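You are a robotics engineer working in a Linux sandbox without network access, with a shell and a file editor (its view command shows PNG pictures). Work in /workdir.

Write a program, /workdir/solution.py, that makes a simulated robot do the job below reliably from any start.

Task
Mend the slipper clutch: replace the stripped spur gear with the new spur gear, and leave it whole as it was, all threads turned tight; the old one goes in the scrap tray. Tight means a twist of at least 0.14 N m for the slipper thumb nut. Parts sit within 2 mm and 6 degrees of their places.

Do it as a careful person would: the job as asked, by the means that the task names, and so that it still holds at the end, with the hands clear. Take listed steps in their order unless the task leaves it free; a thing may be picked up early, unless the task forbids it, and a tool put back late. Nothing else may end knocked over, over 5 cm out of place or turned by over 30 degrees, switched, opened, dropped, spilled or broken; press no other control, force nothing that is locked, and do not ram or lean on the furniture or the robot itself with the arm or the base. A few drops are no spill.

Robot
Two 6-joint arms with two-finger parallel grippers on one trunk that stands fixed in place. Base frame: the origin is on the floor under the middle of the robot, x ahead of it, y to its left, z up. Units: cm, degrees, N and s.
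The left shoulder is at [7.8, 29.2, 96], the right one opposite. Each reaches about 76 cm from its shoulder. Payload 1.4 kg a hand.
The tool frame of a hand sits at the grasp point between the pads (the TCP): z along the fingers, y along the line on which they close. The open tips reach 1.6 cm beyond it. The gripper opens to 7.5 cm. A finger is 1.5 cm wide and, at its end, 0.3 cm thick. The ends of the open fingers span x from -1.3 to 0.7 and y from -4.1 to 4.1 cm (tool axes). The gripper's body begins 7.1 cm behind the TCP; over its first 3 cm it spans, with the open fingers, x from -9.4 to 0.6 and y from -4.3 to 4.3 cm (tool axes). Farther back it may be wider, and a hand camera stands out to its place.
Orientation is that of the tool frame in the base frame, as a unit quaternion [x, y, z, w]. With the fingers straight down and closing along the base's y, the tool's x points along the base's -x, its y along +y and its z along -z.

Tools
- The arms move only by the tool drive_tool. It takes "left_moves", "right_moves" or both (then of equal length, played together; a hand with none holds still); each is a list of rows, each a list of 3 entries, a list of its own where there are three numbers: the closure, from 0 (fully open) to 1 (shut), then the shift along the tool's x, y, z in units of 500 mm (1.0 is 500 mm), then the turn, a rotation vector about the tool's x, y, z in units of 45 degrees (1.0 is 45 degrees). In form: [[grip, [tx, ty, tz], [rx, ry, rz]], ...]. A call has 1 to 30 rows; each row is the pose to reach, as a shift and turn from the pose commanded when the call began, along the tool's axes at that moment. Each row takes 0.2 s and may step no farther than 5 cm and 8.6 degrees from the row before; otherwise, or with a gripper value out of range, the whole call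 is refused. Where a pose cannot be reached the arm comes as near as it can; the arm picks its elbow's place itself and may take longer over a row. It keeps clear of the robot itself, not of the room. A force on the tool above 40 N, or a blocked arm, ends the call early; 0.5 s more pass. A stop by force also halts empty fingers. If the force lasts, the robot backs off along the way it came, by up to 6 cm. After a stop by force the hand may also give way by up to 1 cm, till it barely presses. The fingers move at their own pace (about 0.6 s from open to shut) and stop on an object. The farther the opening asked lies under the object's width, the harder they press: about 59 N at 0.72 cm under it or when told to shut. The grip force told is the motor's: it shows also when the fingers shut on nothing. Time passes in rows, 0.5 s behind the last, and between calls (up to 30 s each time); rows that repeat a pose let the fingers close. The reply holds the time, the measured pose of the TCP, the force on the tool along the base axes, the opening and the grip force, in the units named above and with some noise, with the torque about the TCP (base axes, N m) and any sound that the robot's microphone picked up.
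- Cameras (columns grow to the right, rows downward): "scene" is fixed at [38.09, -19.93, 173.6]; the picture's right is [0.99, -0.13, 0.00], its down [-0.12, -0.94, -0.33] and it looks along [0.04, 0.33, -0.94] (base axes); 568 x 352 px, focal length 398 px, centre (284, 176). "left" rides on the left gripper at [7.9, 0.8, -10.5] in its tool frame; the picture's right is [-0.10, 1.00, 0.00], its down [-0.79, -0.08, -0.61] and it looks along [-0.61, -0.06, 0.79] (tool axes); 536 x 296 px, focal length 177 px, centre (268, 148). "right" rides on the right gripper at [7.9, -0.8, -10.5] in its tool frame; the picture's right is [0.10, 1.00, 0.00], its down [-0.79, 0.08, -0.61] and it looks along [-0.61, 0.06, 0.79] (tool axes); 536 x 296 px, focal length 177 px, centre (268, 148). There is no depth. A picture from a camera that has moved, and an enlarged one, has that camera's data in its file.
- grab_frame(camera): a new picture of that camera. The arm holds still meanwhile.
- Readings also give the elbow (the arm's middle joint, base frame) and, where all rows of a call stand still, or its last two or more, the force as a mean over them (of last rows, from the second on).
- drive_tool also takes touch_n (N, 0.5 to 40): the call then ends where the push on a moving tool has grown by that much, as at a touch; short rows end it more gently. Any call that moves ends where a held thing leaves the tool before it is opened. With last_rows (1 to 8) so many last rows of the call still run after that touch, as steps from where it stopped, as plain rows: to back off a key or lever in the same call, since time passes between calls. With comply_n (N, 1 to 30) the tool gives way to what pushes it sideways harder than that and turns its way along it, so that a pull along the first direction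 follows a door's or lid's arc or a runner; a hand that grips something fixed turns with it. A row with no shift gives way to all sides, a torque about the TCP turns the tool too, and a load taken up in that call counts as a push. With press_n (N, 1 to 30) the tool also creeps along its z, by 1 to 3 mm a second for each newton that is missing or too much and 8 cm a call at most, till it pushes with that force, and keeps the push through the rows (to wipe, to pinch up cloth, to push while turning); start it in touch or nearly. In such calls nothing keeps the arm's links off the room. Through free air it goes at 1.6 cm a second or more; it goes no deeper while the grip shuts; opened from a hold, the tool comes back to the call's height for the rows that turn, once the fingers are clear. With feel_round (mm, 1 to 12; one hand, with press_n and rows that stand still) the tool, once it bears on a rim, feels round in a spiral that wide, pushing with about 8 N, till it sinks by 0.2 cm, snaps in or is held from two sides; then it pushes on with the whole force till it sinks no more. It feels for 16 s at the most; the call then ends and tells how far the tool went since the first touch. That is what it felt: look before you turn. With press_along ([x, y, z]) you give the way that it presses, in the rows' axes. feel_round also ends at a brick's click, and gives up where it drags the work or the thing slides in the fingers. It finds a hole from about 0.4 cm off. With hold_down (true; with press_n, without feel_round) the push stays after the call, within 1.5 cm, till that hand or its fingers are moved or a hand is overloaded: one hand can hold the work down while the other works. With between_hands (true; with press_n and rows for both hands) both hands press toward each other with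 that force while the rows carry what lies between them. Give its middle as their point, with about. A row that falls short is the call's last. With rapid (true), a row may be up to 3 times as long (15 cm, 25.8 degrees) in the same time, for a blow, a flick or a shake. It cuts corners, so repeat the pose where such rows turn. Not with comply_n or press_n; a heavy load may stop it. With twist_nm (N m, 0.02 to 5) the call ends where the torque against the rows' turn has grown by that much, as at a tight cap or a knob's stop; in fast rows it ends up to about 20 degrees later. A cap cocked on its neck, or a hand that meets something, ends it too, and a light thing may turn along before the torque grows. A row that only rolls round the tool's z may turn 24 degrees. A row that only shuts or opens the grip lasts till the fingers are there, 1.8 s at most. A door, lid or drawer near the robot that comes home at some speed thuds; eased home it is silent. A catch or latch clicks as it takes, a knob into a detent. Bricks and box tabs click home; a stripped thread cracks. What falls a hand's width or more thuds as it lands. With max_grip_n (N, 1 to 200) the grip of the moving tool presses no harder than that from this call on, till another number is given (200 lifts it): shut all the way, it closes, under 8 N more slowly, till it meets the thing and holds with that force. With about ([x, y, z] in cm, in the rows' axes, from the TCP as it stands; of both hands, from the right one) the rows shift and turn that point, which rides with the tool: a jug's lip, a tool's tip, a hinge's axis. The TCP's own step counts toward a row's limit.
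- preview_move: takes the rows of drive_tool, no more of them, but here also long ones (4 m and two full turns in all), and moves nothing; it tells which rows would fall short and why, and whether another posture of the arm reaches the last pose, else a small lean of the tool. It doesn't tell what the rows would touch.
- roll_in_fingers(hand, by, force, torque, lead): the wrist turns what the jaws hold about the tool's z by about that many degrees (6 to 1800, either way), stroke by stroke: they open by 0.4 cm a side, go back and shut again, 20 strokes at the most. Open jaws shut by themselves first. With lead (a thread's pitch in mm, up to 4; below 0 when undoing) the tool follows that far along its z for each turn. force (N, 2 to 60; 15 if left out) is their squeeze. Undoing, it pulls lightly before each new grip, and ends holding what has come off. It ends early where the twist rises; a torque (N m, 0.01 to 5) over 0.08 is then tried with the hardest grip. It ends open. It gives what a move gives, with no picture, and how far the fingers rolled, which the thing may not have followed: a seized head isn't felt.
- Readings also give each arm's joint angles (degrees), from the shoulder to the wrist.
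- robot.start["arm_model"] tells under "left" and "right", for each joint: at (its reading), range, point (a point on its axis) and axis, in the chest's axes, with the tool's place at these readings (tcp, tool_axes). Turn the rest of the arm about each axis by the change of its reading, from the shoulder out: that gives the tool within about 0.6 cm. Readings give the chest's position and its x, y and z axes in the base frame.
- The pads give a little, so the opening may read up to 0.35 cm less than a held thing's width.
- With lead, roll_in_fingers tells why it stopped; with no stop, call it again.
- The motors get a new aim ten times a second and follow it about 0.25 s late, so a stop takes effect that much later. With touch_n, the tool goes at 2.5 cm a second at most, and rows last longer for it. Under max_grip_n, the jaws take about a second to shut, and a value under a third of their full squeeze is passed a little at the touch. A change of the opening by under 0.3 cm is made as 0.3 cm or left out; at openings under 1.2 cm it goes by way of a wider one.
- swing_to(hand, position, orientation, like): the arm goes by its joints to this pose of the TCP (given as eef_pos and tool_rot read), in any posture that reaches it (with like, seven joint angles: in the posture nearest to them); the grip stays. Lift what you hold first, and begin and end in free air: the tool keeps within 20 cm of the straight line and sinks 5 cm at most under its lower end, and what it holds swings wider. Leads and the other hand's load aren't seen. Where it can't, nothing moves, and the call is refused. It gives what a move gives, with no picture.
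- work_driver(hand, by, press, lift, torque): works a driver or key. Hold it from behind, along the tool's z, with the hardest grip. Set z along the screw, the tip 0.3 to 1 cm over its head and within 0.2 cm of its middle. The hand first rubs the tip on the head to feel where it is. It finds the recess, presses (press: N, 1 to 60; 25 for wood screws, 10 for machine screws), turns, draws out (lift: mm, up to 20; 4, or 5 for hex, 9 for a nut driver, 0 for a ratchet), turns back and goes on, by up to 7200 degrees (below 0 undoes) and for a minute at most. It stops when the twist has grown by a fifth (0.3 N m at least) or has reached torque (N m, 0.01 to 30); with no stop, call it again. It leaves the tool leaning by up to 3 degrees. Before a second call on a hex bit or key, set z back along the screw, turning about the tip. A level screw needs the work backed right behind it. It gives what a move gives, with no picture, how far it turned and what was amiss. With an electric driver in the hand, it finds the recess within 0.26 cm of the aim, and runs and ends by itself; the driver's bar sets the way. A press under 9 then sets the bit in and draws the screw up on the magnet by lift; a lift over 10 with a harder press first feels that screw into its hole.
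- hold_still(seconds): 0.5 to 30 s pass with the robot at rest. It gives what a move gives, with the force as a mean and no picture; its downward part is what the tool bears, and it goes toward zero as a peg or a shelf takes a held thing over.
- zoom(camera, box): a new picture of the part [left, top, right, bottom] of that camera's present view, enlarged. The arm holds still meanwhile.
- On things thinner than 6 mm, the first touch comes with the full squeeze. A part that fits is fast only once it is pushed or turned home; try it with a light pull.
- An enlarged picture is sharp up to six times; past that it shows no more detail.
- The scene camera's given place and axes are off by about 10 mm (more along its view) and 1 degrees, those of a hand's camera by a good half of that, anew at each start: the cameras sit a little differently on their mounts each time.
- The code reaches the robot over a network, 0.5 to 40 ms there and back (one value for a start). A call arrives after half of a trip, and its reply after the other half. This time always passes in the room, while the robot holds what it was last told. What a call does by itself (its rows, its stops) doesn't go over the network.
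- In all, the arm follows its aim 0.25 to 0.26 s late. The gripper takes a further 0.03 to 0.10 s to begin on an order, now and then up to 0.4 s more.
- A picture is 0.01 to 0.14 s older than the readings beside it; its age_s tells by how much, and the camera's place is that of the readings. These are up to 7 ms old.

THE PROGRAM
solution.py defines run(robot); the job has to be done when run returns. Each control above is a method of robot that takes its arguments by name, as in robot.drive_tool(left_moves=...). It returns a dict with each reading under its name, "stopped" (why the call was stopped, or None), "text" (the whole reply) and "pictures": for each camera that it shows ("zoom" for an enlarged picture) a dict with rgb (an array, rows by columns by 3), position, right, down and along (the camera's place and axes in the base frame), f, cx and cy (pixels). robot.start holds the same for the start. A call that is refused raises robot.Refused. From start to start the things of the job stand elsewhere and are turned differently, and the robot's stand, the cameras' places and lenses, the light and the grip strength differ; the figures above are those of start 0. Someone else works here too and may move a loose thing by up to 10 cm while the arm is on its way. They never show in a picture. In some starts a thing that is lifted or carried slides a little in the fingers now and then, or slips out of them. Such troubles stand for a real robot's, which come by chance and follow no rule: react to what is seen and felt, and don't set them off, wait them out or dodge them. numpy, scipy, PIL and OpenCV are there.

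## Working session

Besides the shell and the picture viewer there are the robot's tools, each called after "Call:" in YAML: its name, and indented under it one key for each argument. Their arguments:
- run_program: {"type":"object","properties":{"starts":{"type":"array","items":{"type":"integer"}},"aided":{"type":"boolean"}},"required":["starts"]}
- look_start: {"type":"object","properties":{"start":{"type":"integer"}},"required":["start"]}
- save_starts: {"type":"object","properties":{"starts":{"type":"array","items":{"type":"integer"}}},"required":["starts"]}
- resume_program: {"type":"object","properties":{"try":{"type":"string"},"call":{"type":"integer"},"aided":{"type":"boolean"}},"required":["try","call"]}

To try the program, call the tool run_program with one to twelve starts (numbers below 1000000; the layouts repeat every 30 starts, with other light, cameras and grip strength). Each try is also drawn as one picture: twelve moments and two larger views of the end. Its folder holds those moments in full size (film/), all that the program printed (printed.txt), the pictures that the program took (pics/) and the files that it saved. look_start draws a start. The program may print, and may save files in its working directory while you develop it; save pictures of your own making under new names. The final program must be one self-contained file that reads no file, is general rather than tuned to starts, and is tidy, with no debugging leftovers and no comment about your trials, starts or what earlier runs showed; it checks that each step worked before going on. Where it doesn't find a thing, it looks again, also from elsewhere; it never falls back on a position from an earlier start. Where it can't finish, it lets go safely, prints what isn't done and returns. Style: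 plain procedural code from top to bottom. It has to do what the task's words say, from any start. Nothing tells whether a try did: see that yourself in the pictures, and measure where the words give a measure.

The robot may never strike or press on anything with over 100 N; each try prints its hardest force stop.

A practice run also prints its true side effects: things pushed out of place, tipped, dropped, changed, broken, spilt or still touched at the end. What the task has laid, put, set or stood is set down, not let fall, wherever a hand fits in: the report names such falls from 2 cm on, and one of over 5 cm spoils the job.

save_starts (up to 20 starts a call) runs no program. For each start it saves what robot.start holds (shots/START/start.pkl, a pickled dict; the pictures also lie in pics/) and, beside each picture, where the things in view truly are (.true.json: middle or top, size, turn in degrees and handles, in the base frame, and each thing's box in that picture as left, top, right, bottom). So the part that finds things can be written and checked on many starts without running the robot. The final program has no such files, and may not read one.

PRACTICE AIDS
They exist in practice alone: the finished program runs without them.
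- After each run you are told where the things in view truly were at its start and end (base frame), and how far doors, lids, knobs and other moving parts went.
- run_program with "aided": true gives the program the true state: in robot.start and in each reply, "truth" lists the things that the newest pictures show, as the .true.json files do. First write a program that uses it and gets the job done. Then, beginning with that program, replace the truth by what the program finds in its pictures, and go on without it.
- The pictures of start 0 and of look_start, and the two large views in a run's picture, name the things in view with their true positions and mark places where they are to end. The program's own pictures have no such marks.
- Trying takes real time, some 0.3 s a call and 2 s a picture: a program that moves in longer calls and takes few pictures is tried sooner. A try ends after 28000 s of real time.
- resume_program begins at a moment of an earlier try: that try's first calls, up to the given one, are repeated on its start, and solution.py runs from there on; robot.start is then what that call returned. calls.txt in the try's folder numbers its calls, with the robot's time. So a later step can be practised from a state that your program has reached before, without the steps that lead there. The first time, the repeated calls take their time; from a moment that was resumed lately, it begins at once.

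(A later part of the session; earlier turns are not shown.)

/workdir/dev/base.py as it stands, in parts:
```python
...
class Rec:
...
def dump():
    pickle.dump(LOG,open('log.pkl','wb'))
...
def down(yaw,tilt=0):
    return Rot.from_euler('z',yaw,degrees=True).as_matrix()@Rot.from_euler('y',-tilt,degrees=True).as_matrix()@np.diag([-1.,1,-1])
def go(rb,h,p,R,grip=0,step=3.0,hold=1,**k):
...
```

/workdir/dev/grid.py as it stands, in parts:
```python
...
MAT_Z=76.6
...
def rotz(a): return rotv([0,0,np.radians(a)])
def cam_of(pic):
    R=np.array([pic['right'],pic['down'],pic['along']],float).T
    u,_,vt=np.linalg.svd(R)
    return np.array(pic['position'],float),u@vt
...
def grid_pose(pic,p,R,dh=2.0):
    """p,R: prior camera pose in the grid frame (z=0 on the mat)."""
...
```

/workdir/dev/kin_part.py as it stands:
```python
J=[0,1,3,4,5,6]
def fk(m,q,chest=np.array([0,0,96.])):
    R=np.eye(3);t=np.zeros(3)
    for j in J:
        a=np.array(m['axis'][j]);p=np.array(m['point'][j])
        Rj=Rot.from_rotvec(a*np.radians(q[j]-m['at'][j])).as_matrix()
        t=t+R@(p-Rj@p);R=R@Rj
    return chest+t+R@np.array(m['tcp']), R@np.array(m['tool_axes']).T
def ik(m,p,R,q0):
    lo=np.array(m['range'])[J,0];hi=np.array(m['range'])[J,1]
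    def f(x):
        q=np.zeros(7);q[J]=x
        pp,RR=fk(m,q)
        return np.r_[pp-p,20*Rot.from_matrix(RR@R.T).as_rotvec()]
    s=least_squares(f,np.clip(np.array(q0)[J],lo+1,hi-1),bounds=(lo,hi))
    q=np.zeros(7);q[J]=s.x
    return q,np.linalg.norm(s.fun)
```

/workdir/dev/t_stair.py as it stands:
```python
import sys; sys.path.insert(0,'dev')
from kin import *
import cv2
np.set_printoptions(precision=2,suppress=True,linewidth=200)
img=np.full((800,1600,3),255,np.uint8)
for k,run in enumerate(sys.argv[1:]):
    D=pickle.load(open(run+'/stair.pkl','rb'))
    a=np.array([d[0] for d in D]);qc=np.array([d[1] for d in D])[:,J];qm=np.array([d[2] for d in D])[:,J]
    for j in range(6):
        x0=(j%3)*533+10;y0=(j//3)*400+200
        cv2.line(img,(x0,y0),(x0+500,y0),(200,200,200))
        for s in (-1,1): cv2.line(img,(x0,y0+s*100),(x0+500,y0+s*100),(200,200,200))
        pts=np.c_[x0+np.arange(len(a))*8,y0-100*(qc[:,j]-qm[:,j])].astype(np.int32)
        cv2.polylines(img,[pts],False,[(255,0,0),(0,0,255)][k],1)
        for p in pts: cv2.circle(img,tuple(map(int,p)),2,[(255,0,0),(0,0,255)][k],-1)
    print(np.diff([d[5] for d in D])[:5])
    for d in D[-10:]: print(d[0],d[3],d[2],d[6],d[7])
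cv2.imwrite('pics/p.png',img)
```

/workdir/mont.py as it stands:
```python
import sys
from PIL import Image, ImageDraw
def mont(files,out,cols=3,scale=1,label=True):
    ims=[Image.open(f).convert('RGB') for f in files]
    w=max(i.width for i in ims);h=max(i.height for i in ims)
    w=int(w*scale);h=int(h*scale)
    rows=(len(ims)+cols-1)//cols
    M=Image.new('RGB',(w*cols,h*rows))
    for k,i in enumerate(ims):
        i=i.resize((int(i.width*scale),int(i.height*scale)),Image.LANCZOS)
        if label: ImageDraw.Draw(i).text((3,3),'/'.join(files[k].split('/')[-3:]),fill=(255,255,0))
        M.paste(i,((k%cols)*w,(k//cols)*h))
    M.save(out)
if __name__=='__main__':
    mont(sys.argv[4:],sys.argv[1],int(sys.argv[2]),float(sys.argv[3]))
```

```bash
cd /workdir; python3 dev/t_stair.py runs/008_start0 runs/008_start3; python3 mont.py pics/m.png 4 0.8 runs/008_start0/pics/*zoom.png; tail -15 runs/008_start0/notes.txt
```

```text
[0.7 0.8 0.7 0.9 0.8]
1.999999999999999 [43.12, 12.96, 92.24] [25.1, 31.6, 0.0, 76.2, 62.1, 91.6, 1.7] [-6.4, 2.7, -0.8] [-0.06, -0.01, 0.03]
2 [43.11, 12.94, 92.21] [25.1, 31.7, 0.0, 76.3, 62.1, 91.5, 1.7] [-2.6, 1.8, 0.0] [-0.07, -0.01, -0.03]
2 [43.11, 12.94, 92.21] [25.1, 31.7, 0.0, 76.3, 62.1, 91.5, 1.7] [-2.6, 1.2, -0.5] [-0.04, -0.02, -0.02]
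2 [43.11, 12.94, 92.21] [25.1, 31.7, 0.0, 76.3, 62.1, 91.5, 1.7] [-2.8, 2.5, -0.8] [-0.06, -0.02, -0.06]
0.5 [44.05, 13.12, 92.52] [24.2, 31.6, 0.0, 75.7, 61.0, 90.9, 0.6] [-5.0, 1.4, -2.7] [0.02, -0.04, 0.1]
0.5 [44.08, 13.12, 92.56] [24.2, 31.6, 0.0, 75.6, 60.9, 91.0, 0.6] [-1.3, 0.6, -1.6] [0.03, 0.02, 0.03]
-1 [45.6, 13.52, 94.17] [22.5, 30.5, 0.0, 73.9, 59.9, 89.6, -0.8] [4.4, -2.1, 0.0] [0.13, 0.04, 0.08]
-1 [45.61, 13.53, 94.15] [22.5, 30.5, 0.0, 73.9, 59.9, 89.6, -0.7] [1.1, -0.6, -1.6] [0.03, 0.02, 0.07]
0.5 [45.05, 13.21, 94.11] [23.3, 30.5, 0.0, 74.0, 60.8, 90.2, 0.2] [2.4, -0.4, 1.9] [0.0, -0.06, -0.05]
0.5 [45.04, 13.2, 94.11] [23.3, 30.5, 0.0, 74.0, 60.8, 90.1, 0.2] [2.5, 0.0, 1.2] [-0.05, -0.05, -0.05]
[0.7 0.7 0.7 0.7 0.8]
1.999999999999999 [39.6, 16.67, 92.27] [22.1, 20.9, 0.0, 91.9, 57.2, 91.3, 1.5] [1.4, 1.1, 2.1] [-0.06, -0.05, -0.07]
2 [39.61, 16.66, 92.26] [22.1, 20.9, 0.0, 91.9, 57.2, 91.3, 1.5] [0.2, 0.6, -0.2] [-0.06, -0.02, -0.01]
2 [39.6, 16.66, 92.26] [22.1, 20.9, 0.0, 91.9, 57.2, 91.3, 1.5] [-0.5, 0.5, 0.7] [-0.08, -0.01, -0.01]
2 [39.6, 16.65, 92.26] [22.1, 20.9, 0.0, 91.9, 57.2, 91.3, 1.5] [-0.4, 0.7, 0.2] [-0.07, 0.01, -0.04]
0.5 [40.29, 16.9, 92.59] [21.2, 20.7, 0.0, 91.5, 56.4, 90.9, 0.8] [4.1, -1.4, -1.1] [-0.03, 0.11, 0.06]
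0.5 [40.4, 16.93, 92.65] [21.1, 20.7, 0.0, 91.3, 56.4, 90.8, 0.8] [0.1, -0.2, -0.9] [0.01, 0.01, 0.02]
-1 [41.93, 17.15, 94.3] [19.5, 19.3, 0.0, 89.7, 55.2, 89.5, -0.9] [-3.6, 1.4, -2.9] [-0.03, -0.03, -0.02]
-1 [41.98, 17.19, 94.39] [19.5, 19.2, 0.0, 89.6, 55.2, 89.4, -0.9] [0.1, -0.4, -1.8] [0.02, 0.01, 0.02]
0.5 [41.33, 16.74, 93.89] [20.6, 19.3, 0.0, 90.4, 55.4, 90.1, 0.3] [2.5, 0.1, 2.4] [-0.04, -0.08, 0.03]
0.5 [41.31, 16.71, 93.9] [20.7, 19.3, 0.0, 90.4, 55.4, 90.2, 0.3] [1.4, 0.3, 1.5] [-0.05, -0.02, -0.03]
chest position: [-0.01, 0.02, 95.99]
chest axes: [[1.0, 0.0, 0.0], [0.0, 1.0, 0.0], [0.0, 0.0, 1.0]]
go [35.5 11.2 92.5] err [-0.24  0.07 -1.02] [ 1.03  1.03 -0.11] F [4.5, -1.4, 0.4] None 50.8
go [35.5 11.2 80.5] err [-0.14 -0.08  1.24] [-0.23 -1.03  0.  ] F [0.1, 0.2, 0.7] None 52.4
go [35.5 11.2 80.5] err [-0.47  0.22  0.19] [0.69 0.46 0.11] F [0.2, 0.2, 0.9] stopped in row 2 (left hand): the force on the tool passed its limit at 40 N (the readings are from after the stop); the commanded pose is now the measured one 53.3
go [35.5 11.2 80.5] err [-0.34  0.16  0.2 ] [0.57 0.34 0.23] F [-3.6, 1.4, 0.4] None 54.9
go [35.5 11.2 80.5] err [ 0.16 -0.29  0.16] [-0.57 -0.46 -0.34] F [-1.5, 0.5, 1.9] None 56.5
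go [35.5 -5.8 92.5] err [-0.12 -0.47  0.17] [-0.26  0.14 -0.88] F [-2.6, -3.3, -0.4] None 60.2
go [35.5 -1.8 86.5] err [0.15 0.66 0.61] [ 1.07 -0.61  0.77] F [-2.0, -1.1, 1.4] None 61.5
go [35.5 11.2 80.5] err [ 0.15 -0.26  0.16] [-0.57 -0.46 -0.34] F [-2.2, -0.9, 3.1] None 63.1
go [35.5 11.2 80.5] err [ 0.15 -0.17  0.09] [-0.34 -0.34 -0.23] F [-2.5, -1.4, 2.9] None 64.8
go [29.5 -4.8 93.5] err [ 0.18  0.13 -0.82] [-0.55  0.8   0.35] F [3.6, 3.5, 0.3] None 66.7
go [29.5 -0.8 87.5] err [-0.04 -0.15  0.89] [ 0.56 -0.29  0.07] F [-0.7, -1.4, 1.6] None 68.0
go [35.5 11.2 80.5] err [ 0.36 -0.26  0.07] [-0.46 -0.69 -0.34] F [-2.3, -0.5, 2.9] None 69.6
go [35.5 11.2 80.5] err [ 0.31 -0.21  0.03] [-0.34 -0.46 -0.11] F [1.2, -1.7, 3.1] None 71.3
```

View /workdir/pics/p.png

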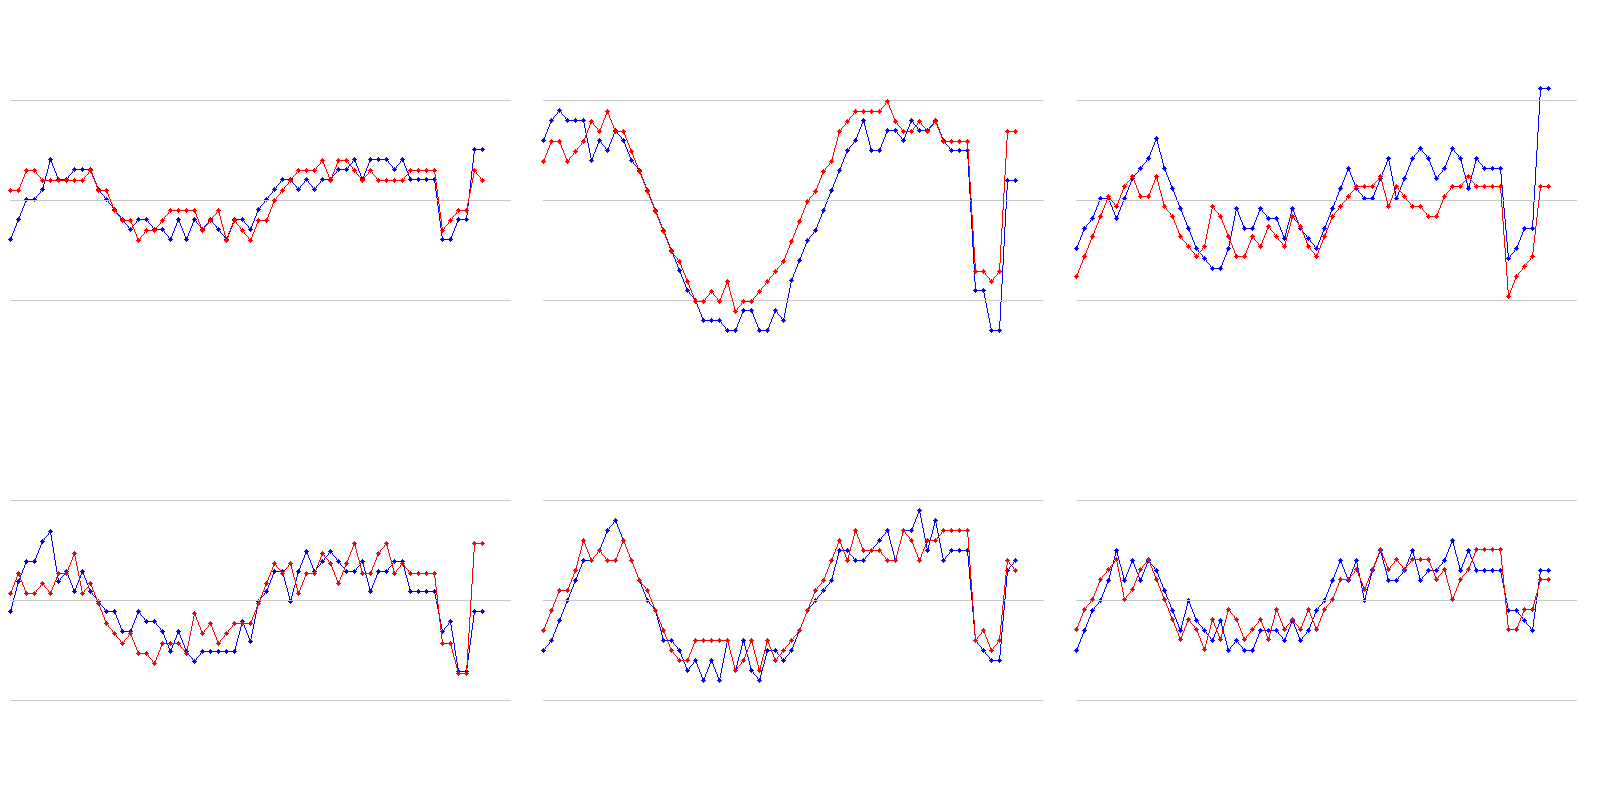

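View /workdir/pics/m.png

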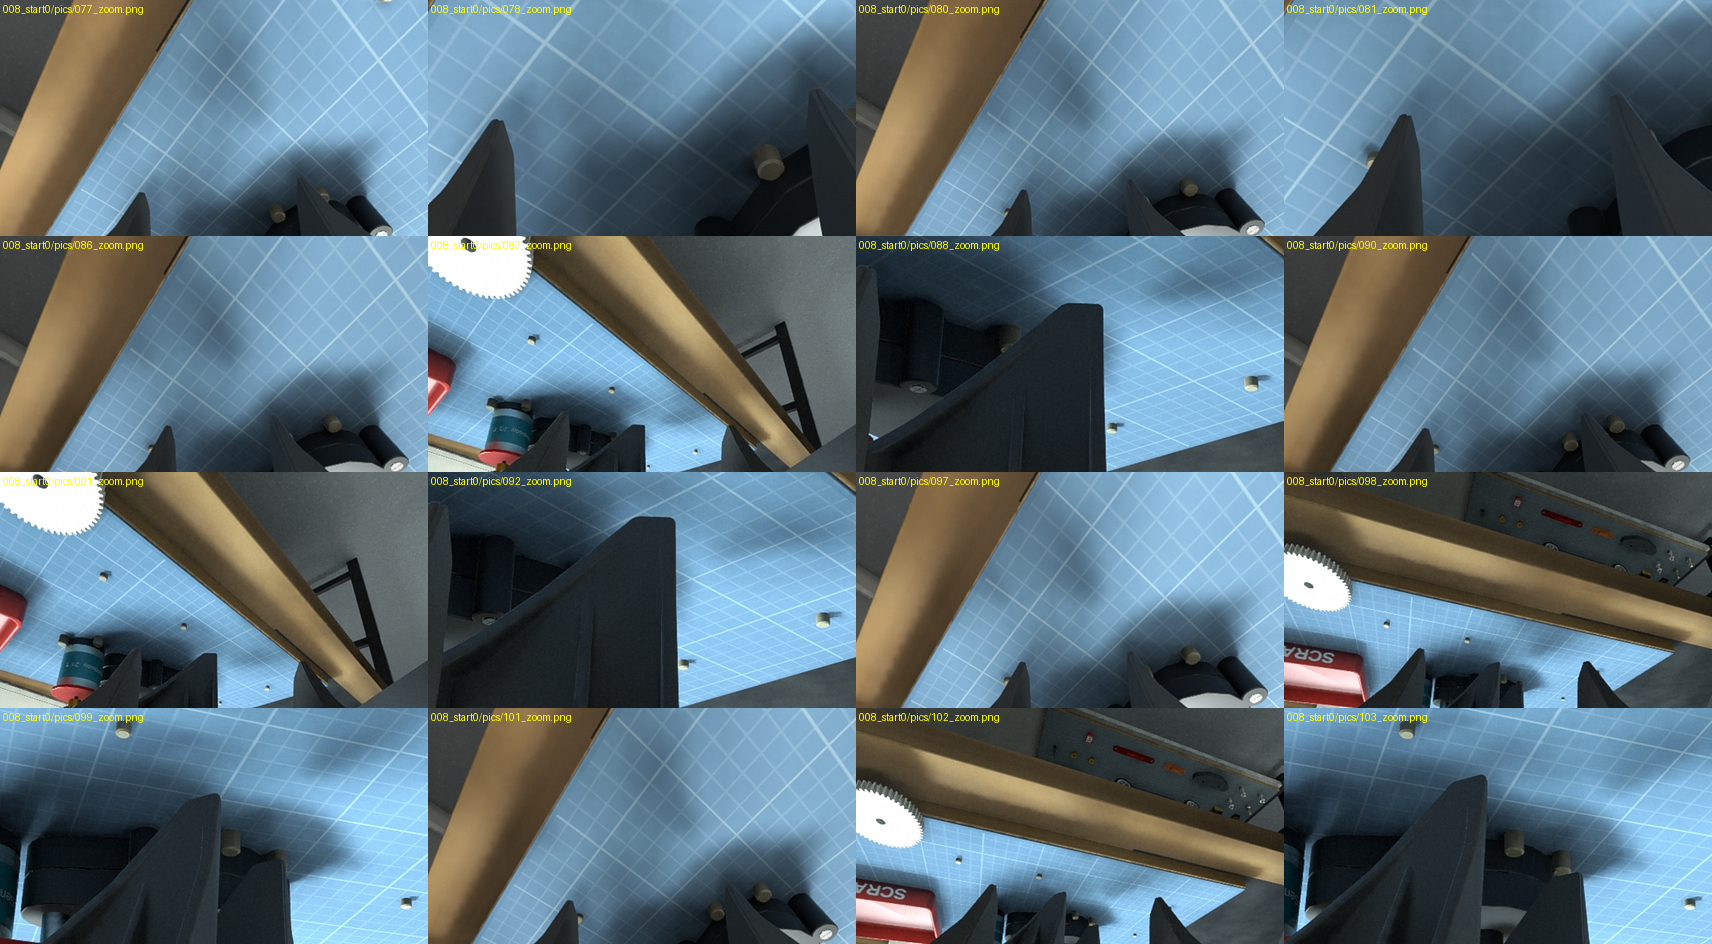

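```bash
cd /workdir; cat > dev/t_fing.py <<'EOF'
import sys; sys.path.insert(0,'dev')
from grid import *
np.set_printoptions(precision=2,suppress=True,linewidth=200)
for run in ['008_start0','008_start3']:
    L=pickle.load(open(f'runs/{run}/log.pkl','rb'))
    T={t['name']:t for t in L[0][2]['truth'] if 'centre' in t}
    c=np.array(T['repair board']['centre']);c[2]=MAT_Z
    B=rotz(-45)
    Z=[(i,k,r['pictures']['zoom']) for i,(n,k,r) in enumerate(L) if n=='zoom']
    def loc(pic):
        p,R=cam_of(pic);p=B.T@(p-c);R=B.T@R
        P,Rg,info=grid_pose(pic,p,R)
        P[:2]-=np.argmax(info['major'],1); P[:2]+=5*np.round((p[:2]-P[:2])/5)
        print(P-p,info['n'],info['rms'],info['sd'])
        return P,Rg
    i,_,pl=Z[7];PL,RL=loc(pl);PR,RR=loc(Z[8][2]);z=Z[9][2]
    last=L[i-1][2]; pt=np.array(last['left_eef_pos']);Rt=Rot.from_quat(last['left_tool_rot']).as_matrix()
    p,R=cam_of(pl); cp=Rt.T@(p-pt);cR=Rt.T@R
    print('mount',cp,cR.T,last['left_gripper_width'])
    RT=RL@cR.T;PT=PL-RT@cp
    # rectify right zoom on tool plane y=-3.9
    xs=np.arange(-4,2,0.01);zs=np.arange(-3,3,0.01)
    X,Zz=np.meshgrid(xs,zs)
    W=np.stack([X,np.full_like(X,-3.9),Zz],-1)@RT.T+PT
    C=(W-PR)@RR
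    im=cv2.remap(z['rgb'],(z['cx']+z['f']*C[...,0]/C[...,2]-.5).astype(np.float32),(z['cy']+z['f']*C[...,1]/C[...,2]-.5).astype(np.float32),cv2.INTER_LINEAR)
    im=(255*(im/255.)**0.6).astype(np.uint8)
    for k in range(0,600,100):
        cv2.line(im,(k,0),(k,600),(255,255,0) if k!=400 else (255,0,0),1);cv2.line(im,(0,k),(600,k),(255,255,0) if k!=300 else (255,0,0),1)
    cv2.imwrite(f'pics/f_{run}.png',im[...,::-1])
    print('right cam in tool',RT.T@(PR-PT))
EOF
python3 dev/t_fing.py && python3 mont.py pics/m.png 2 1 pics/f_008*
```

```text
[0.44 0.32 0.14] 8261 0.010761573847070521 [0.01 0.01 0.   0.   0.   0.  ]
[ 0.26 -0.23 -0.43] 3971 0.0249521441983924 [0.01 0.01 0.01 0.   0.   0.  ]
mount [  7.91   0.78 -10.52] [[-0.1   1.   -0.  ]
 [-0.79 -0.08 -0.61]
 [-0.61 -0.06  0.79]] 7.5
right cam in tool [ -0.57 -24.54 -11.45]
[-0.62  1.21  2.1 ] 8075 0.012308325751888007 [0.01 0.   0.   0.   0.   0.  ]
[-1.07 -0.68 -0.07] 3686 0.023009339931644994 [0.01 0.01 0.01 0.   0.   0.  ]
mount [  7.84   0.83 -10.47] [[-0.1   1.    0.  ]
 [-0.79 -0.08 -0.61]
 [-0.61 -0.06  0.79]] 7.5
right cam in tool [ -0.75 -24.99 -10.44]
```

View /workdir/pics/m.png

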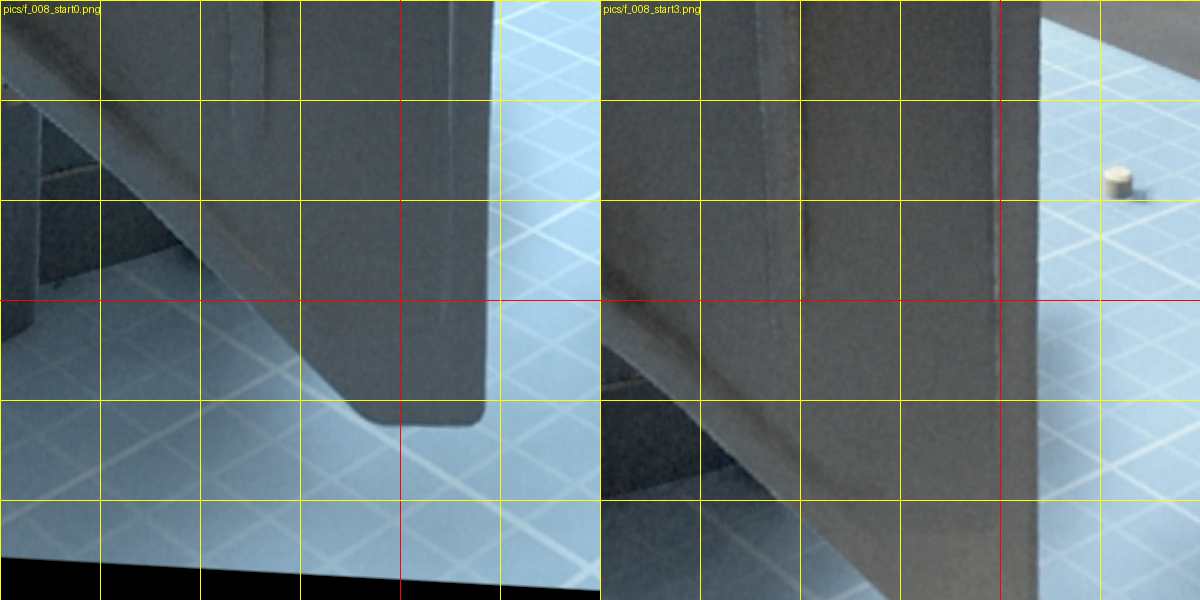

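```bash
cd /workdir; cat > dev/e5.py <<'EOF'
from scipy.optimize import least_squares
def run(robot):
    rb=Rec(robot)
    T={t['name']:t for t in robot.start['truth'] if 'centre' in t}
    c=np.array(T['stripped spur gear']['centre'])
    m=robot.start['arm_model']['left']
    go(rb,'right',[25,-30,101],down(0))
    az=np.degrees(np.arctan2(c[1]-30,c[0]-6))
    p=np.array([c[0],c[1],93]);R=down(az,15)
    r=rb.swing_to(hand='left',position=list(p),orientation=list(Rot.from_matrix(R).as_quat()))
    q0,e=ik(m,p,R,m['at'])
    st=list(fk(m,q0))
    def play(qs):
        pc,Rc=st;rows=[]
        for q in qs:
            p1,R1=fk(m,q)
            rows.append([0,list(Rc.T@(p1-pc)/50),list(Rot.from_matrix(Rc.T@R1).as_rotvec(degrees=True)/45)])
        st[:]=p1,R1
        return rb.drive_tool(left_moves=rows)
    band=np.array([.3,1.0,0,.4,.45,.6,.35])
    rng=np.random.default_rng(0)
    D=[]
    for name,amp,n,per,sg in [('none',0,4,1,1),('a',2.0,20,1,1),('b',1.5,28,2,1),('c',3.0,28,1,1),('d',2.0,10,1,1),('e',2,20,1,np.array([1,1,0,-1,1,1,1])),('f',2,20,1,np.array([1,1,0,1,-1,-1,1]))]:
        for k in range(7):
            q=q0+rng.uniform(-1,1,7)*[1,1,0,1,1,1,1]
            r=play([q+band*sg*amp*(1-i/n)*(-1)**(i//per) for i in range(n)]+[q,q])
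            D.append((name,q,fk(m,q)[0],r['left_joint angles'],r['left_eef_pos'],r['left_tool_rot'],r['t']))
    # single joints in fine steps
    for j in (0,1,3,4):
        q=q0.copy();play([q+band*2*(1-i/20)*(-1)**i for i in range(20)]+[q,q])
        q[j]+=band[j]*0.8
        for k in range(14):
            q[j]+=0.06
            r=play([q])
            D.append((f'j{j}',q.copy(),fk(m,q)[0],r['left_joint angles'],r['left_eef_pos'],r['left_tool_rot'],r['t']))
    pickle.dump(D,open('stair.pkl','wb'))
EOF
cat dev/base.py dev/kin_part.py dev/e5.py > solution.py; cat > dev/t5.py <<'EOF'
import sys,pickle,numpy as np
np.set_printoptions(precision=2,suppress=True,linewidth=200)
J=[0,1,3,4,5,6]
for run in sys.argv[1:]:
    D=pickle.load(open(run+'/stair.pkl','rb'))
    for n in dict.fromkeys(d[0] for d in D):
        E=[d for d in D if d[0]==n]
        e=np.array([d[4]-d[2] for d in E]);eq=np.array([d[3]-d[1] for d in E])[:,J]
        if n[0]=='j': print(n,'steps mm',np.round(10*np.linalg.norm(np.diff([d[4] for d in E],axis=0),axis=1),1), 'total',np.array(E[-1][4])-E[0][4],np.array(E[-1][3])-E[0][3])
        else: print(n,'mean',e.mean(0),'sd',e.std(0),'q mean',eq.mean(0),'sd',eq.std(0),'dt %.1f'%(E[-1][6]-E[-2][6]))
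EOF
```

```text
(no output)
```

Call:
run_program:
  starts: [0,4]
  aided: true

```text
start 0: the program crashed; ended at 97 s after 24 calls; force stops 0; side effects: none; picture: runs/009_start0/film.png
truly, at the start (base frame, cm): new spur gear middle [44.3, -4.8, 77.0], turned -91.0 degrees; outer slipper plate middle [45.0, 13.2, 84.5], turned -45.0 degrees; slipper thumb nut middle [45.0, 13.2, 86.9], turned -45.0 degrees; stripped spur gear middle [45.0, 13.2, 83.5], turned -45.0 degrees; scrap tray top [57.1, 4.0, 77.0], turned -45.0 degrees; transmission middle [43.3, 14.9, 81.9], turned -45.0 degrees; repair board middle [44.3, 12.5, 76.2], turned -45.0 degrees; scrap tray middle [57.1, 4.0, 77.8], turned -45.0 degrees; slipper leaflet middle [65.8, 34.5, 88.3], turned -56.0 degrees
truly, at the end (base frame, cm): new spur gear middle [44.3, -4.8, 77.0], turned -91.0 degrees; outer slipper plate middle [45.0, 13.2, 84.5], turned -45.0 degrees; slipper thumb nut middle [45.0, 13.2, 86.9], turned -45.0 degrees; stripped spur gear middle [45.0, 13.2, 83.5], turned -45.0 degrees; scrap tray top [57.1, 4.0, 77.0], turned -45.0 degrees; transmission middle [43.3, 14.9, 81.9], turned -45.0 degrees; repair board middle [44.3, 12.5, 76.2], turned -45.0 degrees; scrap tray middle [57.1, 4.0, 77.8], turned -45.0 degrees; slipper leaflet middle [65.8, 34.5, 88.3], turned -56.0 degrees
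Traceback (most recent call last):
  File "solution.py", line 78, in run
    r=play([q+band*sg*amp*(1-i/n)*(-1)**(i//per) for i in range(n)]+[q,q])
  File "solution.py", line 71, in play
    return rb.drive_tool(left_moves=rows)
           ~~~~~~~~~~~~~^^^^^^^^^^^^^^^^^
  File "solution.py", line 9, in f
    r=getattr(s.r,n)(**k)
Refused: row 2 steps farther than a row can; nothing moved

start 4: the program crashed; ended at 96 s after 24 calls; force stops 0; side effects: none; picture: runs/009_start4/film.png
truly, at the start (base frame, cm): new spur gear middle [56.6, 21.8, 77.0], turned 108.0 degrees; outer slipper plate middle [48.6, 16.8, 84.5], turned -45.0 degrees; slipper thumb nut middle [48.6, 16.8, 86.9], turned -45.0 degrees; stripped spur gear middle [48.6, 16.8, 83.5], turned -45.0 degrees; scrap tray top [60.6, 7.6, 77.0], turned -45.0 degrees; transmission middle [46.9, 18.5, 81.9], turned -45.0 degrees; repair board middle [47.9, 16.1, 76.2], turned -45.0 degrees; scrap tray middle [60.6, 7.6, 77.8], turned -45.0 degrees; slipper leaflet middle [68.9, 37.4, 88.3], turned -42.0 degrees
truly, at the end (base frame, cm): new spur gear middle [56.6, 21.8, 77.0], turned 108.0 degrees; outer slipper plate middle [48.6, 16.8, 84.5], turned -45.0 degrees; slipper thumb nut middle [48.6, 16.8, 86.9], turned -45.0 degrees; stripped spur gear middle [48.6, 16.8, 83.5], turned -45.0 degrees; scrap tray top [60.6, 7.6, 77.0], turned -45.0 degrees; transmission middle [46.9, 18.5, 81.9], turned -45.0 degrees; repair board middle [47.9, 16.1, 76.2], turned -45.0 degrees; scrap tray middle [60.6, 7.6, 77.8], turned -45.0 degrees; slipper leaflet middle [68.9, 37.4, 88.3], turned -42.0 degrees
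Traceback (most recent call last):
  File "solution.py", line 78, in run
    r=play([q+band*sg*amp*(1-i/n)*(-1)**(i//per) for i in range(n)]+[q,q])
  File "solution.py", line 71, in play
    return rb.drive_tool(left_moves=rows)
           ~~~~~~~~~~~~~^^^^^^^^^^^^^^^^^
  File "solution.py", line 9, in f
    r=getattr(s.r,n)(**k)
Refused: row 2 steps farther than a row can; nothing moved
```

```bash
cd /workdir; python3 dev/t5.py runs/009_*
```

```text
Traceback (most recent call last):
  File "/workdir/dev/t5.py", line 5, in <module>
    D=pickle.load(open(run+'/stair.pkl','rb'))
                  ~~~~^^^^^^^^^^^^^^^^^^^^^^^
FileNotFoundError: [Errno 2] No such file or directory: 'runs/009_start0/stair.pkl'
```

```bash
cd /workdir; sed -i "s/('c',3.0,28,1,1)/('c',1.4,28,1,1)/" dev/e5.py; cat dev/base.py dev/kin_part.py dev/e5.py > solution.py
```

```text
(no output)
```

Call:
run_program:
  starts: [4]
  aided: true

```text
start 4: the program ran to its end; ended at 292 s after 111 calls; force stops 0; side effects: none; picture: runs/010_start4/film.png
truly, at the start (base frame, cm): new spur gear middle [56.6, 21.8, 77.0], turned 108.0 degrees; outer slipper plate middle [48.6, 16.8, 84.5], turned -45.0 degrees; slipper thumb nut middle [48.6, 16.8, 86.9], turned -45.0 degrees; stripped spur gear middle [48.6, 16.8, 83.5], turned -45.0 degrees; scrap tray top [60.6, 7.6, 77.0], turned -45.0 degrees; transmission middle [46.9, 18.5, 81.9], turned -45.0 degrees; repair board middle [47.9, 16.1, 76.2], turned -45.0 degrees; scrap tray middle [60.6, 7.6, 77.8], turned -45.0 degrees; slipper leaflet middle [68.9, 37.4, 88.3], turned -42.0 degrees
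truly, at the end (base frame, cm): new spur gear middle [56.6, 21.8, 77.0], turned 108.0 degrees; outer slipper plate middle [48.6, 16.8, 84.5], turned -45.0 degrees; slipper thumb nut middle [48.6, 16.8, 86.9], turned -45.0 degrees; stripped spur gear middle [48.6, 16.8, 83.5], turned -45.0 degrees; scrap tray top [60.6, 7.6, 77.0], turned -45.0 degrees; transmission middle [46.9, 18.5, 81.9], turned -45.0 degrees; repair board middle [47.9, 16.1, 76.2], turned -45.0 degrees; scrap tray middle [60.6, 7.6, 77.8], turned -45.0 degrees; slipper leaflet middle [68.9, 37.4, 88.3], turned -42.0 degrees
```

```bash
cd /workdir; python3 dev/t5.py runs/010_*
```

```text
none mean [-0.05 -0.03  0.16] sd [0.1  0.26 0.29] q mean [ 0.   -0.48  0.41 -0.25 -0.07  0.24] sd [0.28 0.32 0.24 0.19 0.23 0.24] dt 1.7
a mean [ 0.01  0.01 -0.07] sd [0.08 0.08 0.15] q mean [ 0.    0.13 -0.04  0.03  0.03 -0.  ] sd [0.09 0.2  0.39 0.23 0.07 0.06] dt 4.9
b mean [-0.01  0.03 -0.19] sd [0.04 0.03 0.09] q mean [-0.03  0.22  0.01  0.04  0.1  -0.03] sd [0.02 0.1  0.15 0.12 0.07 0.09] dt 6.5
c mean [-0.06  0.04 -0.11] sd [0.07 0.04 0.2 ] q mean [-0.03  0.11  0.04  0.07  0.02 -0.09] sd [0.04 0.11 0.4  0.23 0.07 0.11] dt 6.6
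d mean [-0.04  0.06 -0.11] sd [0.08 0.04 0.17] q mean [-0.04  0.31 -0.25  0.35  0.02 -0.02] sd [0.05 0.12 0.23 0.14 0.08 0.12] dt 2.9
e mean [-0.03  0.06 -0.11] sd [0.04 0.02 0.09] q mean [-0.04  0.16  0.    0.1   0.01 -0.1 ] sd [0.03 0.15 0.23 0.2  0.06 0.09] dt 4.9
f mean [-0.    0.02 -0.15] sd [0.05 0.04 0.21] q mean [-0.01  0.25 -0.08  0.08  0.08  0.01] sd [0.07 0.27 0.27 0.18 0.07 0.11] dt 4.9
j0 steps mm [0.1 0.3 0.  1.  0.1 0.  0.1 0.9 0.1 0.8 0.  0.7 0.8] total [-0.14 -0.43  0.08] [ 0.5 -0.1  0.   0.   0.   0.   0. ]
j1 steps mm [0.3 1.3 0.4 0.  2.5 0.8 0.5 0.  0.9 0.6 0.2 0.1 0.5] total [-0.07  0.05 -0.5 ] [ 0.   0.8  0.  -0.2  0.2  0.   0. ]
j3 steps mm [0.5 0.6 0.2 0.2 2.4 0.6 0.2 0.1 0.6 1.3 0.6 0.1 0.5] total [-0.23  0.1  -0.24] [0.  0.  0.  0.5 0.1 0.  0.1]
j4 steps mm [0.5 0.1 1.7 0.3 0.  1.9 0.6 0.  0.6 0.4 0.1 0.1 0.1] total [-0.36  0.07 -0.16] [ 0.  -0.1  0.   0.3  0.5  0.  -0.1]
```

```bash
cd /workdir; python3 - <<'EOF'
import json,numpy as np
for s in range(30):
    T={}
    for c in ['scene','left','right']:
        for t in json.load(open(f'shots/{s}/pics/000_{c}.true.json'))['things']:
            if 'centre' in t: T[t['name']]=t
    if 'slipper leaflet' not in T: continue
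    b=np.array(T['repair board']['centre'][:2]); k=np.sqrt(.5); R=np.array([[k,-k],[k,k]])
    l=T['slipper leaflet']; a=np.radians(l['yaw']); e=np.array([np.cos(a),np.sin(a)]); n=np.array([-e[1],e[0]])
    print(s,[np.round(R@(l['centre'][:2]+sg*21*e-9.65*n-b),1).tolist() for sg in (-1,1)],end='; ')
EOF
cat > dev/e6.py <<'EOF'
from scipy.optimize import least_squares
def run(robot):
    rb=Rec(robot)
    T={t['name']:t for t in robot.start['truth'] if 'centre' in t}
    c=np.array(T['repair board']['centre'])
    go(rb,'right',[25,-30,101],down(0))
    go(rb,'left',[36,16,102],down(-20,15))
    rb.grab_frame(camera='left')
    p=c+np.array([-15*.707,15*.707,0])+[4,-2,0];p[2]=94
    az=np.degrees(np.arctan2(p[1]-30,p[0]-6))
    go(rb,'left',p,down(az,0),hold=2)
    rb.zoom(camera='left',box=[268-134,148-138,268+134,148+10])
    rb.zoom(camera='left',box=[272-80,127-30,272+80,127+58])
    go(rb,'left',p,down(az,0),grip=1,hold=5)
    rb.zoom(camera='left',box=[272-80,127-30,272+80,127+58])
    dump()
EOF
cat dev/base.py dev/kin_part.py dev/e6.py > solution.py
```

```text
0 [[-22.8, 25.3], [18.4, 17.3]]; 1 [[-20.9, 21.5], [20.6, 15.0]]; 2 [[-23.3, 20.1], [18.5, 23.8]]; 3 [[-21.5, 23.7], [20.2, 18.6]]; 4 [[-20.7, 19.2], [21.3, 21.4]]; 9 [[-21.6, 18.0], [20.1, 22.4]]; 10 [[-18.5, 22.4], [23.3, 26.0]]; 11 [[-29.3, 28.4], [10.9, 16.2]]; 12 [[-24.2, 26.0], [17.2, 18.7]]; 13 [[-28.3, 24.5], [13.6, 21.6]]; 14 [[-22.1, 20.9], [19.4, 27.5]]; 16 [[-21.5, 21.8], [20.2, 16.7]]; 19 [[-24.6, 27.8], [16.3, 18.4]]; 20 [[-22.5, 14.7], [18.0, 25.6]]; 22 [[-23.6, 14.9], [17.9, 21.5]]; 23 [[-23.5, 19.0], [17.4, 28.4]]; 28 [[-25.3, 19.6], [16.6, 21.8]]; 29 [[-22.5, 27.1], [18.4, 17.7]]; 
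```

Call:
run_program:
  starts: [2,13,18,25,29,3]
  aided: true

```text
start 2: the program ran to its end; ended at 9 s after 8 calls; force stops 0; side effects: none; picture: runs/011_start2/film.png
truly, at the start (base frame, cm): new spur gear middle [47.9, 12.0, 77.0], turned 145.0 degrees; outer slipper plate middle [52.1, 20.3, 84.5], turned -45.0 degrees; slipper thumb nut middle [52.1, 20.3, 86.9], turned -45.0 degrees; stripped spur gear middle [52.1, 20.3, 83.5], turned -45.0 degrees; scrap tray top [64.1, 11.1, 77.0], turned -45.0 degrees; transmission middle [50.4, 22.0, 81.9], turned -45.0 degrees; repair board middle [51.4, 19.6, 76.2], turned -45.0 degrees; slipper leaflet middle [71.4, 44.2, 88.3], turned -40.0 degrees
truly, at the end (base frame, cm): new spur gear middle [47.9, 12.0, 77.0], turned 145.0 degrees; outer slipper plate middle [52.1, 20.3, 84.5], turned -45.0 degrees; slipper spring middle [52.1, 20.3, 85.7], turned -45.0 degrees; slipper thumb nut middle [52.1, 20.3, 86.9], turned -45.0 degrees; stripped spur gear middle [52.1, 20.3, 83.5], turned -45.0 degrees; scrap tray top [64.1, 11.1, 77.0], turned -45.0 degrees; transmission middle [50.4, 22.0, 81.9], turned -45.0 degrees; repair board middle [51.4, 19.6, 76.2], turned -45.0 degrees; scrap tray middle [64.1, 11.1, 77.8], turned -45.0 degrees; slipper leaflet middle [71.4, 44.2, 88.3], turned -40.0 degrees

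start 13: the program ran to its end; ended at 8 s after 8 calls; force stops 0; side effects: none; picture: runs/011_start13/film.png
truly, at the start (base frame, cm): new spur gear middle [35.2, -2.4, 77.0], turned -140.0 degrees; outer slipper plate middle [38.0, 13.2, 84.5], turned -45.0 degrees; slipper thumb nut middle [38.0, 13.2, 86.9], turned -45.0 degrees; stripped spur gear middle [38.0, 13.2, 83.5], turned -45.0 degrees; scrap tray top [50.0, 4.0, 77.0], turned -45.0 degrees; transmission middle [36.3, 14.9, 81.9], turned -45.0 degrees; repair board middle [37.3, 12.5, 76.2], turned -45.0 degrees; slipper leaflet middle [55.7, 40.3, 88.3], turned -49.0 degrees; scrap tray middle [50.0, 4.0, 77.8], turned -45.0 degrees
truly, at the end (base frame, cm): new spur gear middle [35.2, -2.4, 77.0], turned -140.0 degrees; outer slipper plate middle [38.0, 13.2, 84.5], turned -45.0 degrees; slipper spring middle [38.0, 13.2, 85.7], turned -45.0 degrees; slipper thumb nut middle [38.0, 13.2, 86.9], turned -45.0 degrees; stripped spur gear middle [38.0, 13.2, 83.5], turned -45.0 degrees; scrap tray top [50.0, 4.0, 77.0], turned -45.0 degrees; transmission middle [36.3, 14.9, 81.9], turned -45.0 degrees; repair board middle [37.3, 12.5, 76.2], turned -45.0 degrees; scrap tray middle [50.0, 4.0, 77.8], turned -45.0 degrees; slipper leaflet middle [55.7, 40.3, 88.3], turned -49.0 degrees

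start 18: the program ran to its end; ended at 7 s after 8 calls; force stops 0; side effects: none; picture: runs/011_start18/film.png
truly, at the start (base frame, cm): new spur gear middle [50.1, 6.2, 77.0], turned -173.0 degrees; outer slipper plate middle [45.0, -0.9, 84.5], turned -45.0 degrees; slipper thumb nut middle [45.0, -0.9, 86.9], turned -45.0 degrees; stripped spur gear middle [45.0, -0.9, 83.5], turned -45.0 degrees; scrap tray top [49.1, -18.0, 77.0], turned 125.0 degrees; transmission middle [43.3, 0.8, 81.9], turned -45.0 degrees; scrap tray middle [49.1, -18.0, 77.8], turned 125.0 degrees; repair board middle [44.3, -1.6, 76.2], turned -45.0 degrees
truly, at the end (base frame, cm): new spur gear middle [50.1, 6.2, 77.0], turned -173.0 degrees; outer slipper plate middle [45.0, -0.9, 84.5], turned -45.0 degrees; slipper thumb nut middle [45.0, -0.9, 86.9], turned -45.0 degrees; stripped spur gear middle [45.0, -0.9, 83.5], turned -45.0 degrees; scrap tray top [49.1, -18.0, 77.0], turned 125.0 degrees; transmission middle [43.3, 0.8, 81.9], turned -45.0 degrees; repair board middle [44.3, -1.6, 76.2], turned -45.0 degrees; scrap tray middle [49.1, -18.0, 77.8], turned 125.0 degrees; slipper leaflet middle [66.0, 23.8, 88.3], turned -44.0 degrees

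start 25: the program ran to its end; ended at 8 s after 8 calls; force stops 0; side effects: none; picture: runs/011_start25/film.png
truly, at the start (base frame, cm): new spur gear middle [45.1, 3.9, 77.0], turned 14.0 degrees; outer slipper plate middle [52.1, 13.2, 84.5], turned -45.0 degrees; slipper thumb nut middle [52.1, 13.2, 86.9], turned -45.0 degrees; stripped spur gear middle [52.1, 13.2, 83.5], turned -45.0 degrees; scrap tray top [59.6, -1.9, 77.0], turned 135.0 degrees; transmission middle [50.4, 14.9, 81.9], turned -45.0 degrees; repair board middle [51.4, 12.5, 76.2], turned -45.0 degrees; scrap tray middle [59.6, -1.9, 77.8], turned 135.0 degrees
truly, at the end (base frame, cm): new spur gear middle [45.1, 3.9, 77.0], turned 14.0 degrees; outer slipper plate middle [52.1, 13.2, 84.5], turned -45.0 degrees; slipper spring middle [52.1, 13.2, 85.7], turned -45.0 degrees; slipper thumb nut middle [52.1, 13.2, 86.9], turned -45.0 degrees; stripped spur gear middle [52.1, 13.2, 83.5], turned -45.0 degrees; scrap tray top [59.6, -1.9, 77.0], turned 135.0 degrees; transmission middle [50.4, 14.9, 81.9], turned -45.0 degrees; repair board middle [51.4, 12.5, 76.2], turned -45.0 degrees; scrap tray middle [59.6, -1.9, 77.8], turned 135.0 degrees; slipper leaflet middle [71.3, 37.8, 88.3], turned -31.0 degrees

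start 29: the program ran to its end; ended at 8 s after 8 calls; force stops 0; side effects: none; picture: runs/011_start29/film.png
truly, at the start (base frame, cm): new spur gear middle [51.2, -3.0, 77.0], turned -44.0 degrees; outer slipper plate middle [48.6, 16.8, 84.5], turned -45.0 degrees; slipper thumb nut middle [48.6, 16.8, 86.9], turned -45.0 degrees; stripped spur gear middle [48.6, 16.8, 83.5], turned -45.0 degrees; scrap tray top [60.6, 7.6, 77.0], turned -45.0 degrees; transmission middle [46.9, 18.5, 81.9], turned -45.0 degrees; repair board middle [47.9, 16.1, 76.2], turned -45.0 degrees; scrap tray middle [60.6, 7.6, 77.8], turned -45.0 degrees; slipper leaflet middle [70.5, 38.5, 88.3], turned -58.0 degrees
truly, at the end (base frame, cm): new spur gear middle [51.2, -3.0, 77.0], turned -44.0 degrees; outer slipper plate middle [48.6, 16.8, 84.5], turned -45.0 degrees; slipper spring middle [48.6, 16.8, 85.7], turned -45.0 degrees; slipper thumb nut middle [48.6, 16.8, 86.9], turned -45.0 degrees; stripped spur gear middle [48.6, 16.8, 83.5], turned -45.0 degrees; scrap tray top [60.6, 7.6, 77.0], turned -45.0 degrees; transmission middle [46.9, 18.5, 81.9], turned -45.0 degrees; repair board middle [47.9, 16.1, 76.2], turned -45.0 degrees; scrap tray middle [60.6, 7.6, 77.8], turned -45.0 degrees; slipper leaflet middle [70.5, 38.5, 88.3], turned -58.0 degrees

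start 3: the program ran to its end; ended at 8 s after 8 calls; force stops 0; side effects: none; picture: runs/011_start3/film.png
truly, at the start (base frame, cm): new spur gear middle [31.5, 10.0, 77.0], turned -51.0 degrees; outer slipper plate middle [41.5, 16.8, 84.5], turned -45.0 degrees; slipper thumb nut middle [41.5, 16.8, 86.9], turned -45.0 degrees; stripped spur gear middle [41.5, 16.8, 83.5], turned -45.0 degrees; scrap tray top [53.5, 7.6, 77.0], turned -45.0 degrees; transmission middle [39.8, 18.5, 81.9], turned -45.0 degrees; repair board middle [40.8, 16.1, 76.2], turned -45.0 degrees; slipper leaflet middle [62.9, 37.4, 88.3], turned -52.0 degrees; scrap tray middle [53.5, 7.6, 77.8], turned -45.0 degrees
truly, at the end (base frame, cm): new spur gear middle [31.5, 10.0, 77.0], turned -51.0 degrees; outer slipper plate middle [41.5, 16.8, 84.5], turned -45.0 degrees; slipper spring middle [41.5, 16.8, 85.7], turned -45.0 degrees; slipper thumb nut middle [41.5, 16.8, 86.9], turned -45.0 degrees; stripped spur gear middle [41.5, 16.8, 83.5], turned -45.0 degrees; scrap tray top [53.5, 7.6, 77.0], turned -45.0 degrees; transmission middle [39.8, 18.5, 81.9], turned -45.0 degrees; repair board middle [40.8, 16.1, 76.2], turned -45.0 degrees; scrap tray middle [53.5, 7.6, 77.8], turned -45.0 degrees; slipper leaflet middle [62.9, 37.4, 88.3], turned -52.0 degrees
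```

```bash
cd /workdir; python3 mont.py pics/m.png 3 1 $(for d in runs/011_*; do ls $d/pics/*.png | grep -v 000_ | sed -n '1p;3p;4p'; done)
```

```text
(no output)
```

```bash
cd /workdir; python3 mont.py pics/m.png 4 0.8 $(for d in runs/011_*; do ls $d/pics/*.png | grep -v 000_ | sed -n '1p;3p'; done)
```

```text
(no output)
```

View /workdir/pics/m.png

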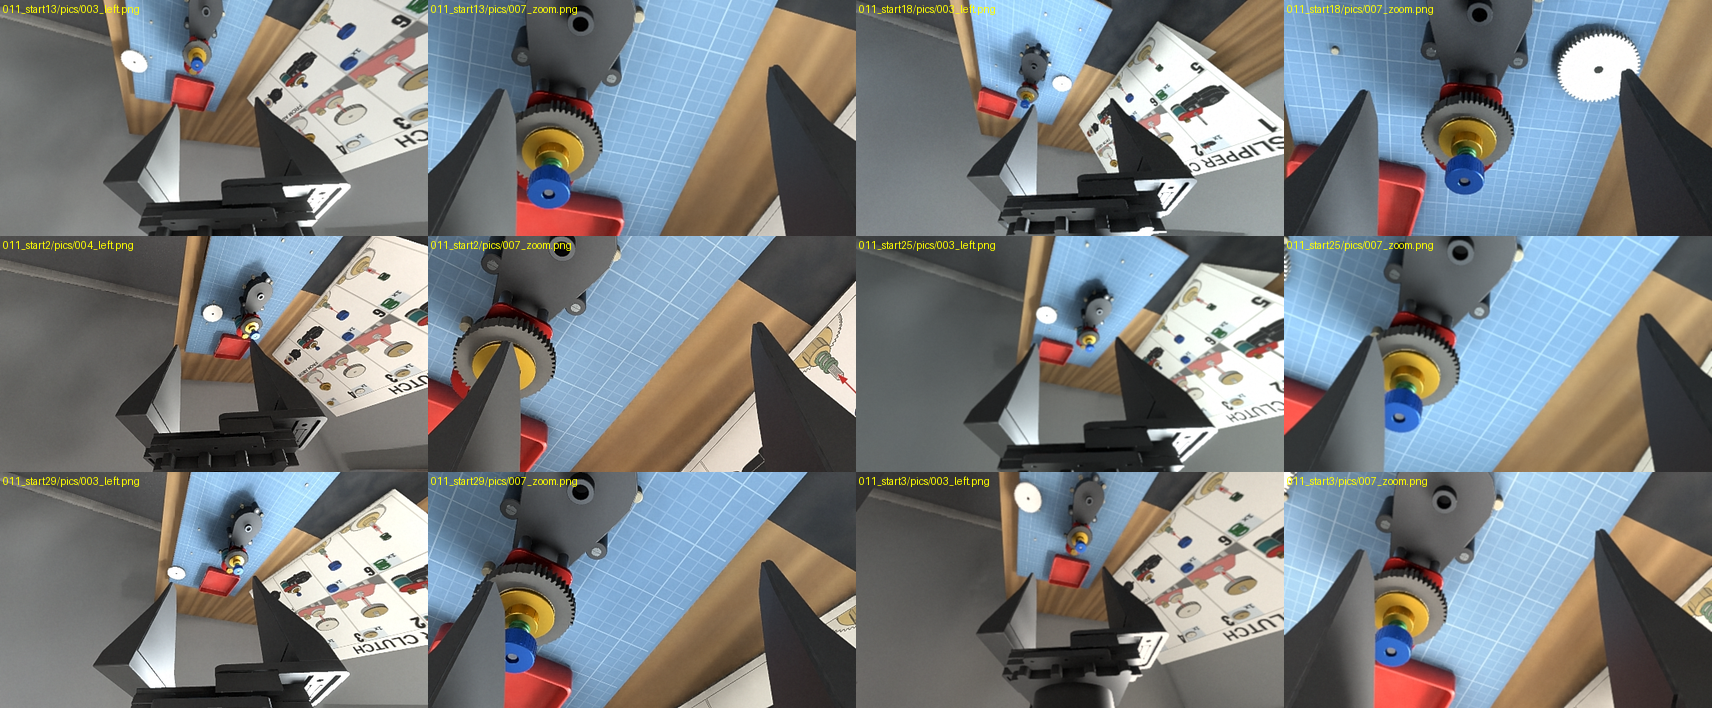

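```bash
cd /workdir; python3 - <<'EOF'
import pickle,cv2,numpy as np
tiles=[]
for s,pts in [(18,[(101,112),(430,87)]),(3,[(98,98),(397,72)]),(13,[(90,112),(434,82)])]:
    L=pickle.load(open(f'runs/011_start{s}/log.pkl','rb'))
    Z=[r['pictures']['zoom'] for n,k,r in L if n=='zoom']
    row=[]
    for pic,(u,v) in [(Z[1],pts[0]),(Z[1],pts[1]),(Z[2],((pts[0][0]+pts[1][0])//2,(pts[0][1]+pts[1][1])//2))]:
        im=pic['rgb'][v-20:v+80,u-55:u+55]
        im=(255*(im/255.)**0.7).astype(np.uint8)
        row.append(cv2.resize(im,None,fx=3,fy=3,interpolation=cv2.INTER_CUBIC))
    tiles.append(np.hstack(row)); print(Z[1]['f'],Z[1]['cx'],Z[1]['cy'],[r['left_gripper_width'] for n,k,r in L if n=='drive_tool'])
cv2.imwrite('pics/m.png',np.vstack(tiles)[...,::-1])
EOF
```

```text
592.4 254.6 171.4 [7.5, 7.5, 7.5, 0.0]
592.4 254.6 171.4 [7.5, 7.5, 7.5, 0.0]
592.4 254.6 171.4 [7.5, 7.5, 7.5, 0.0]
```

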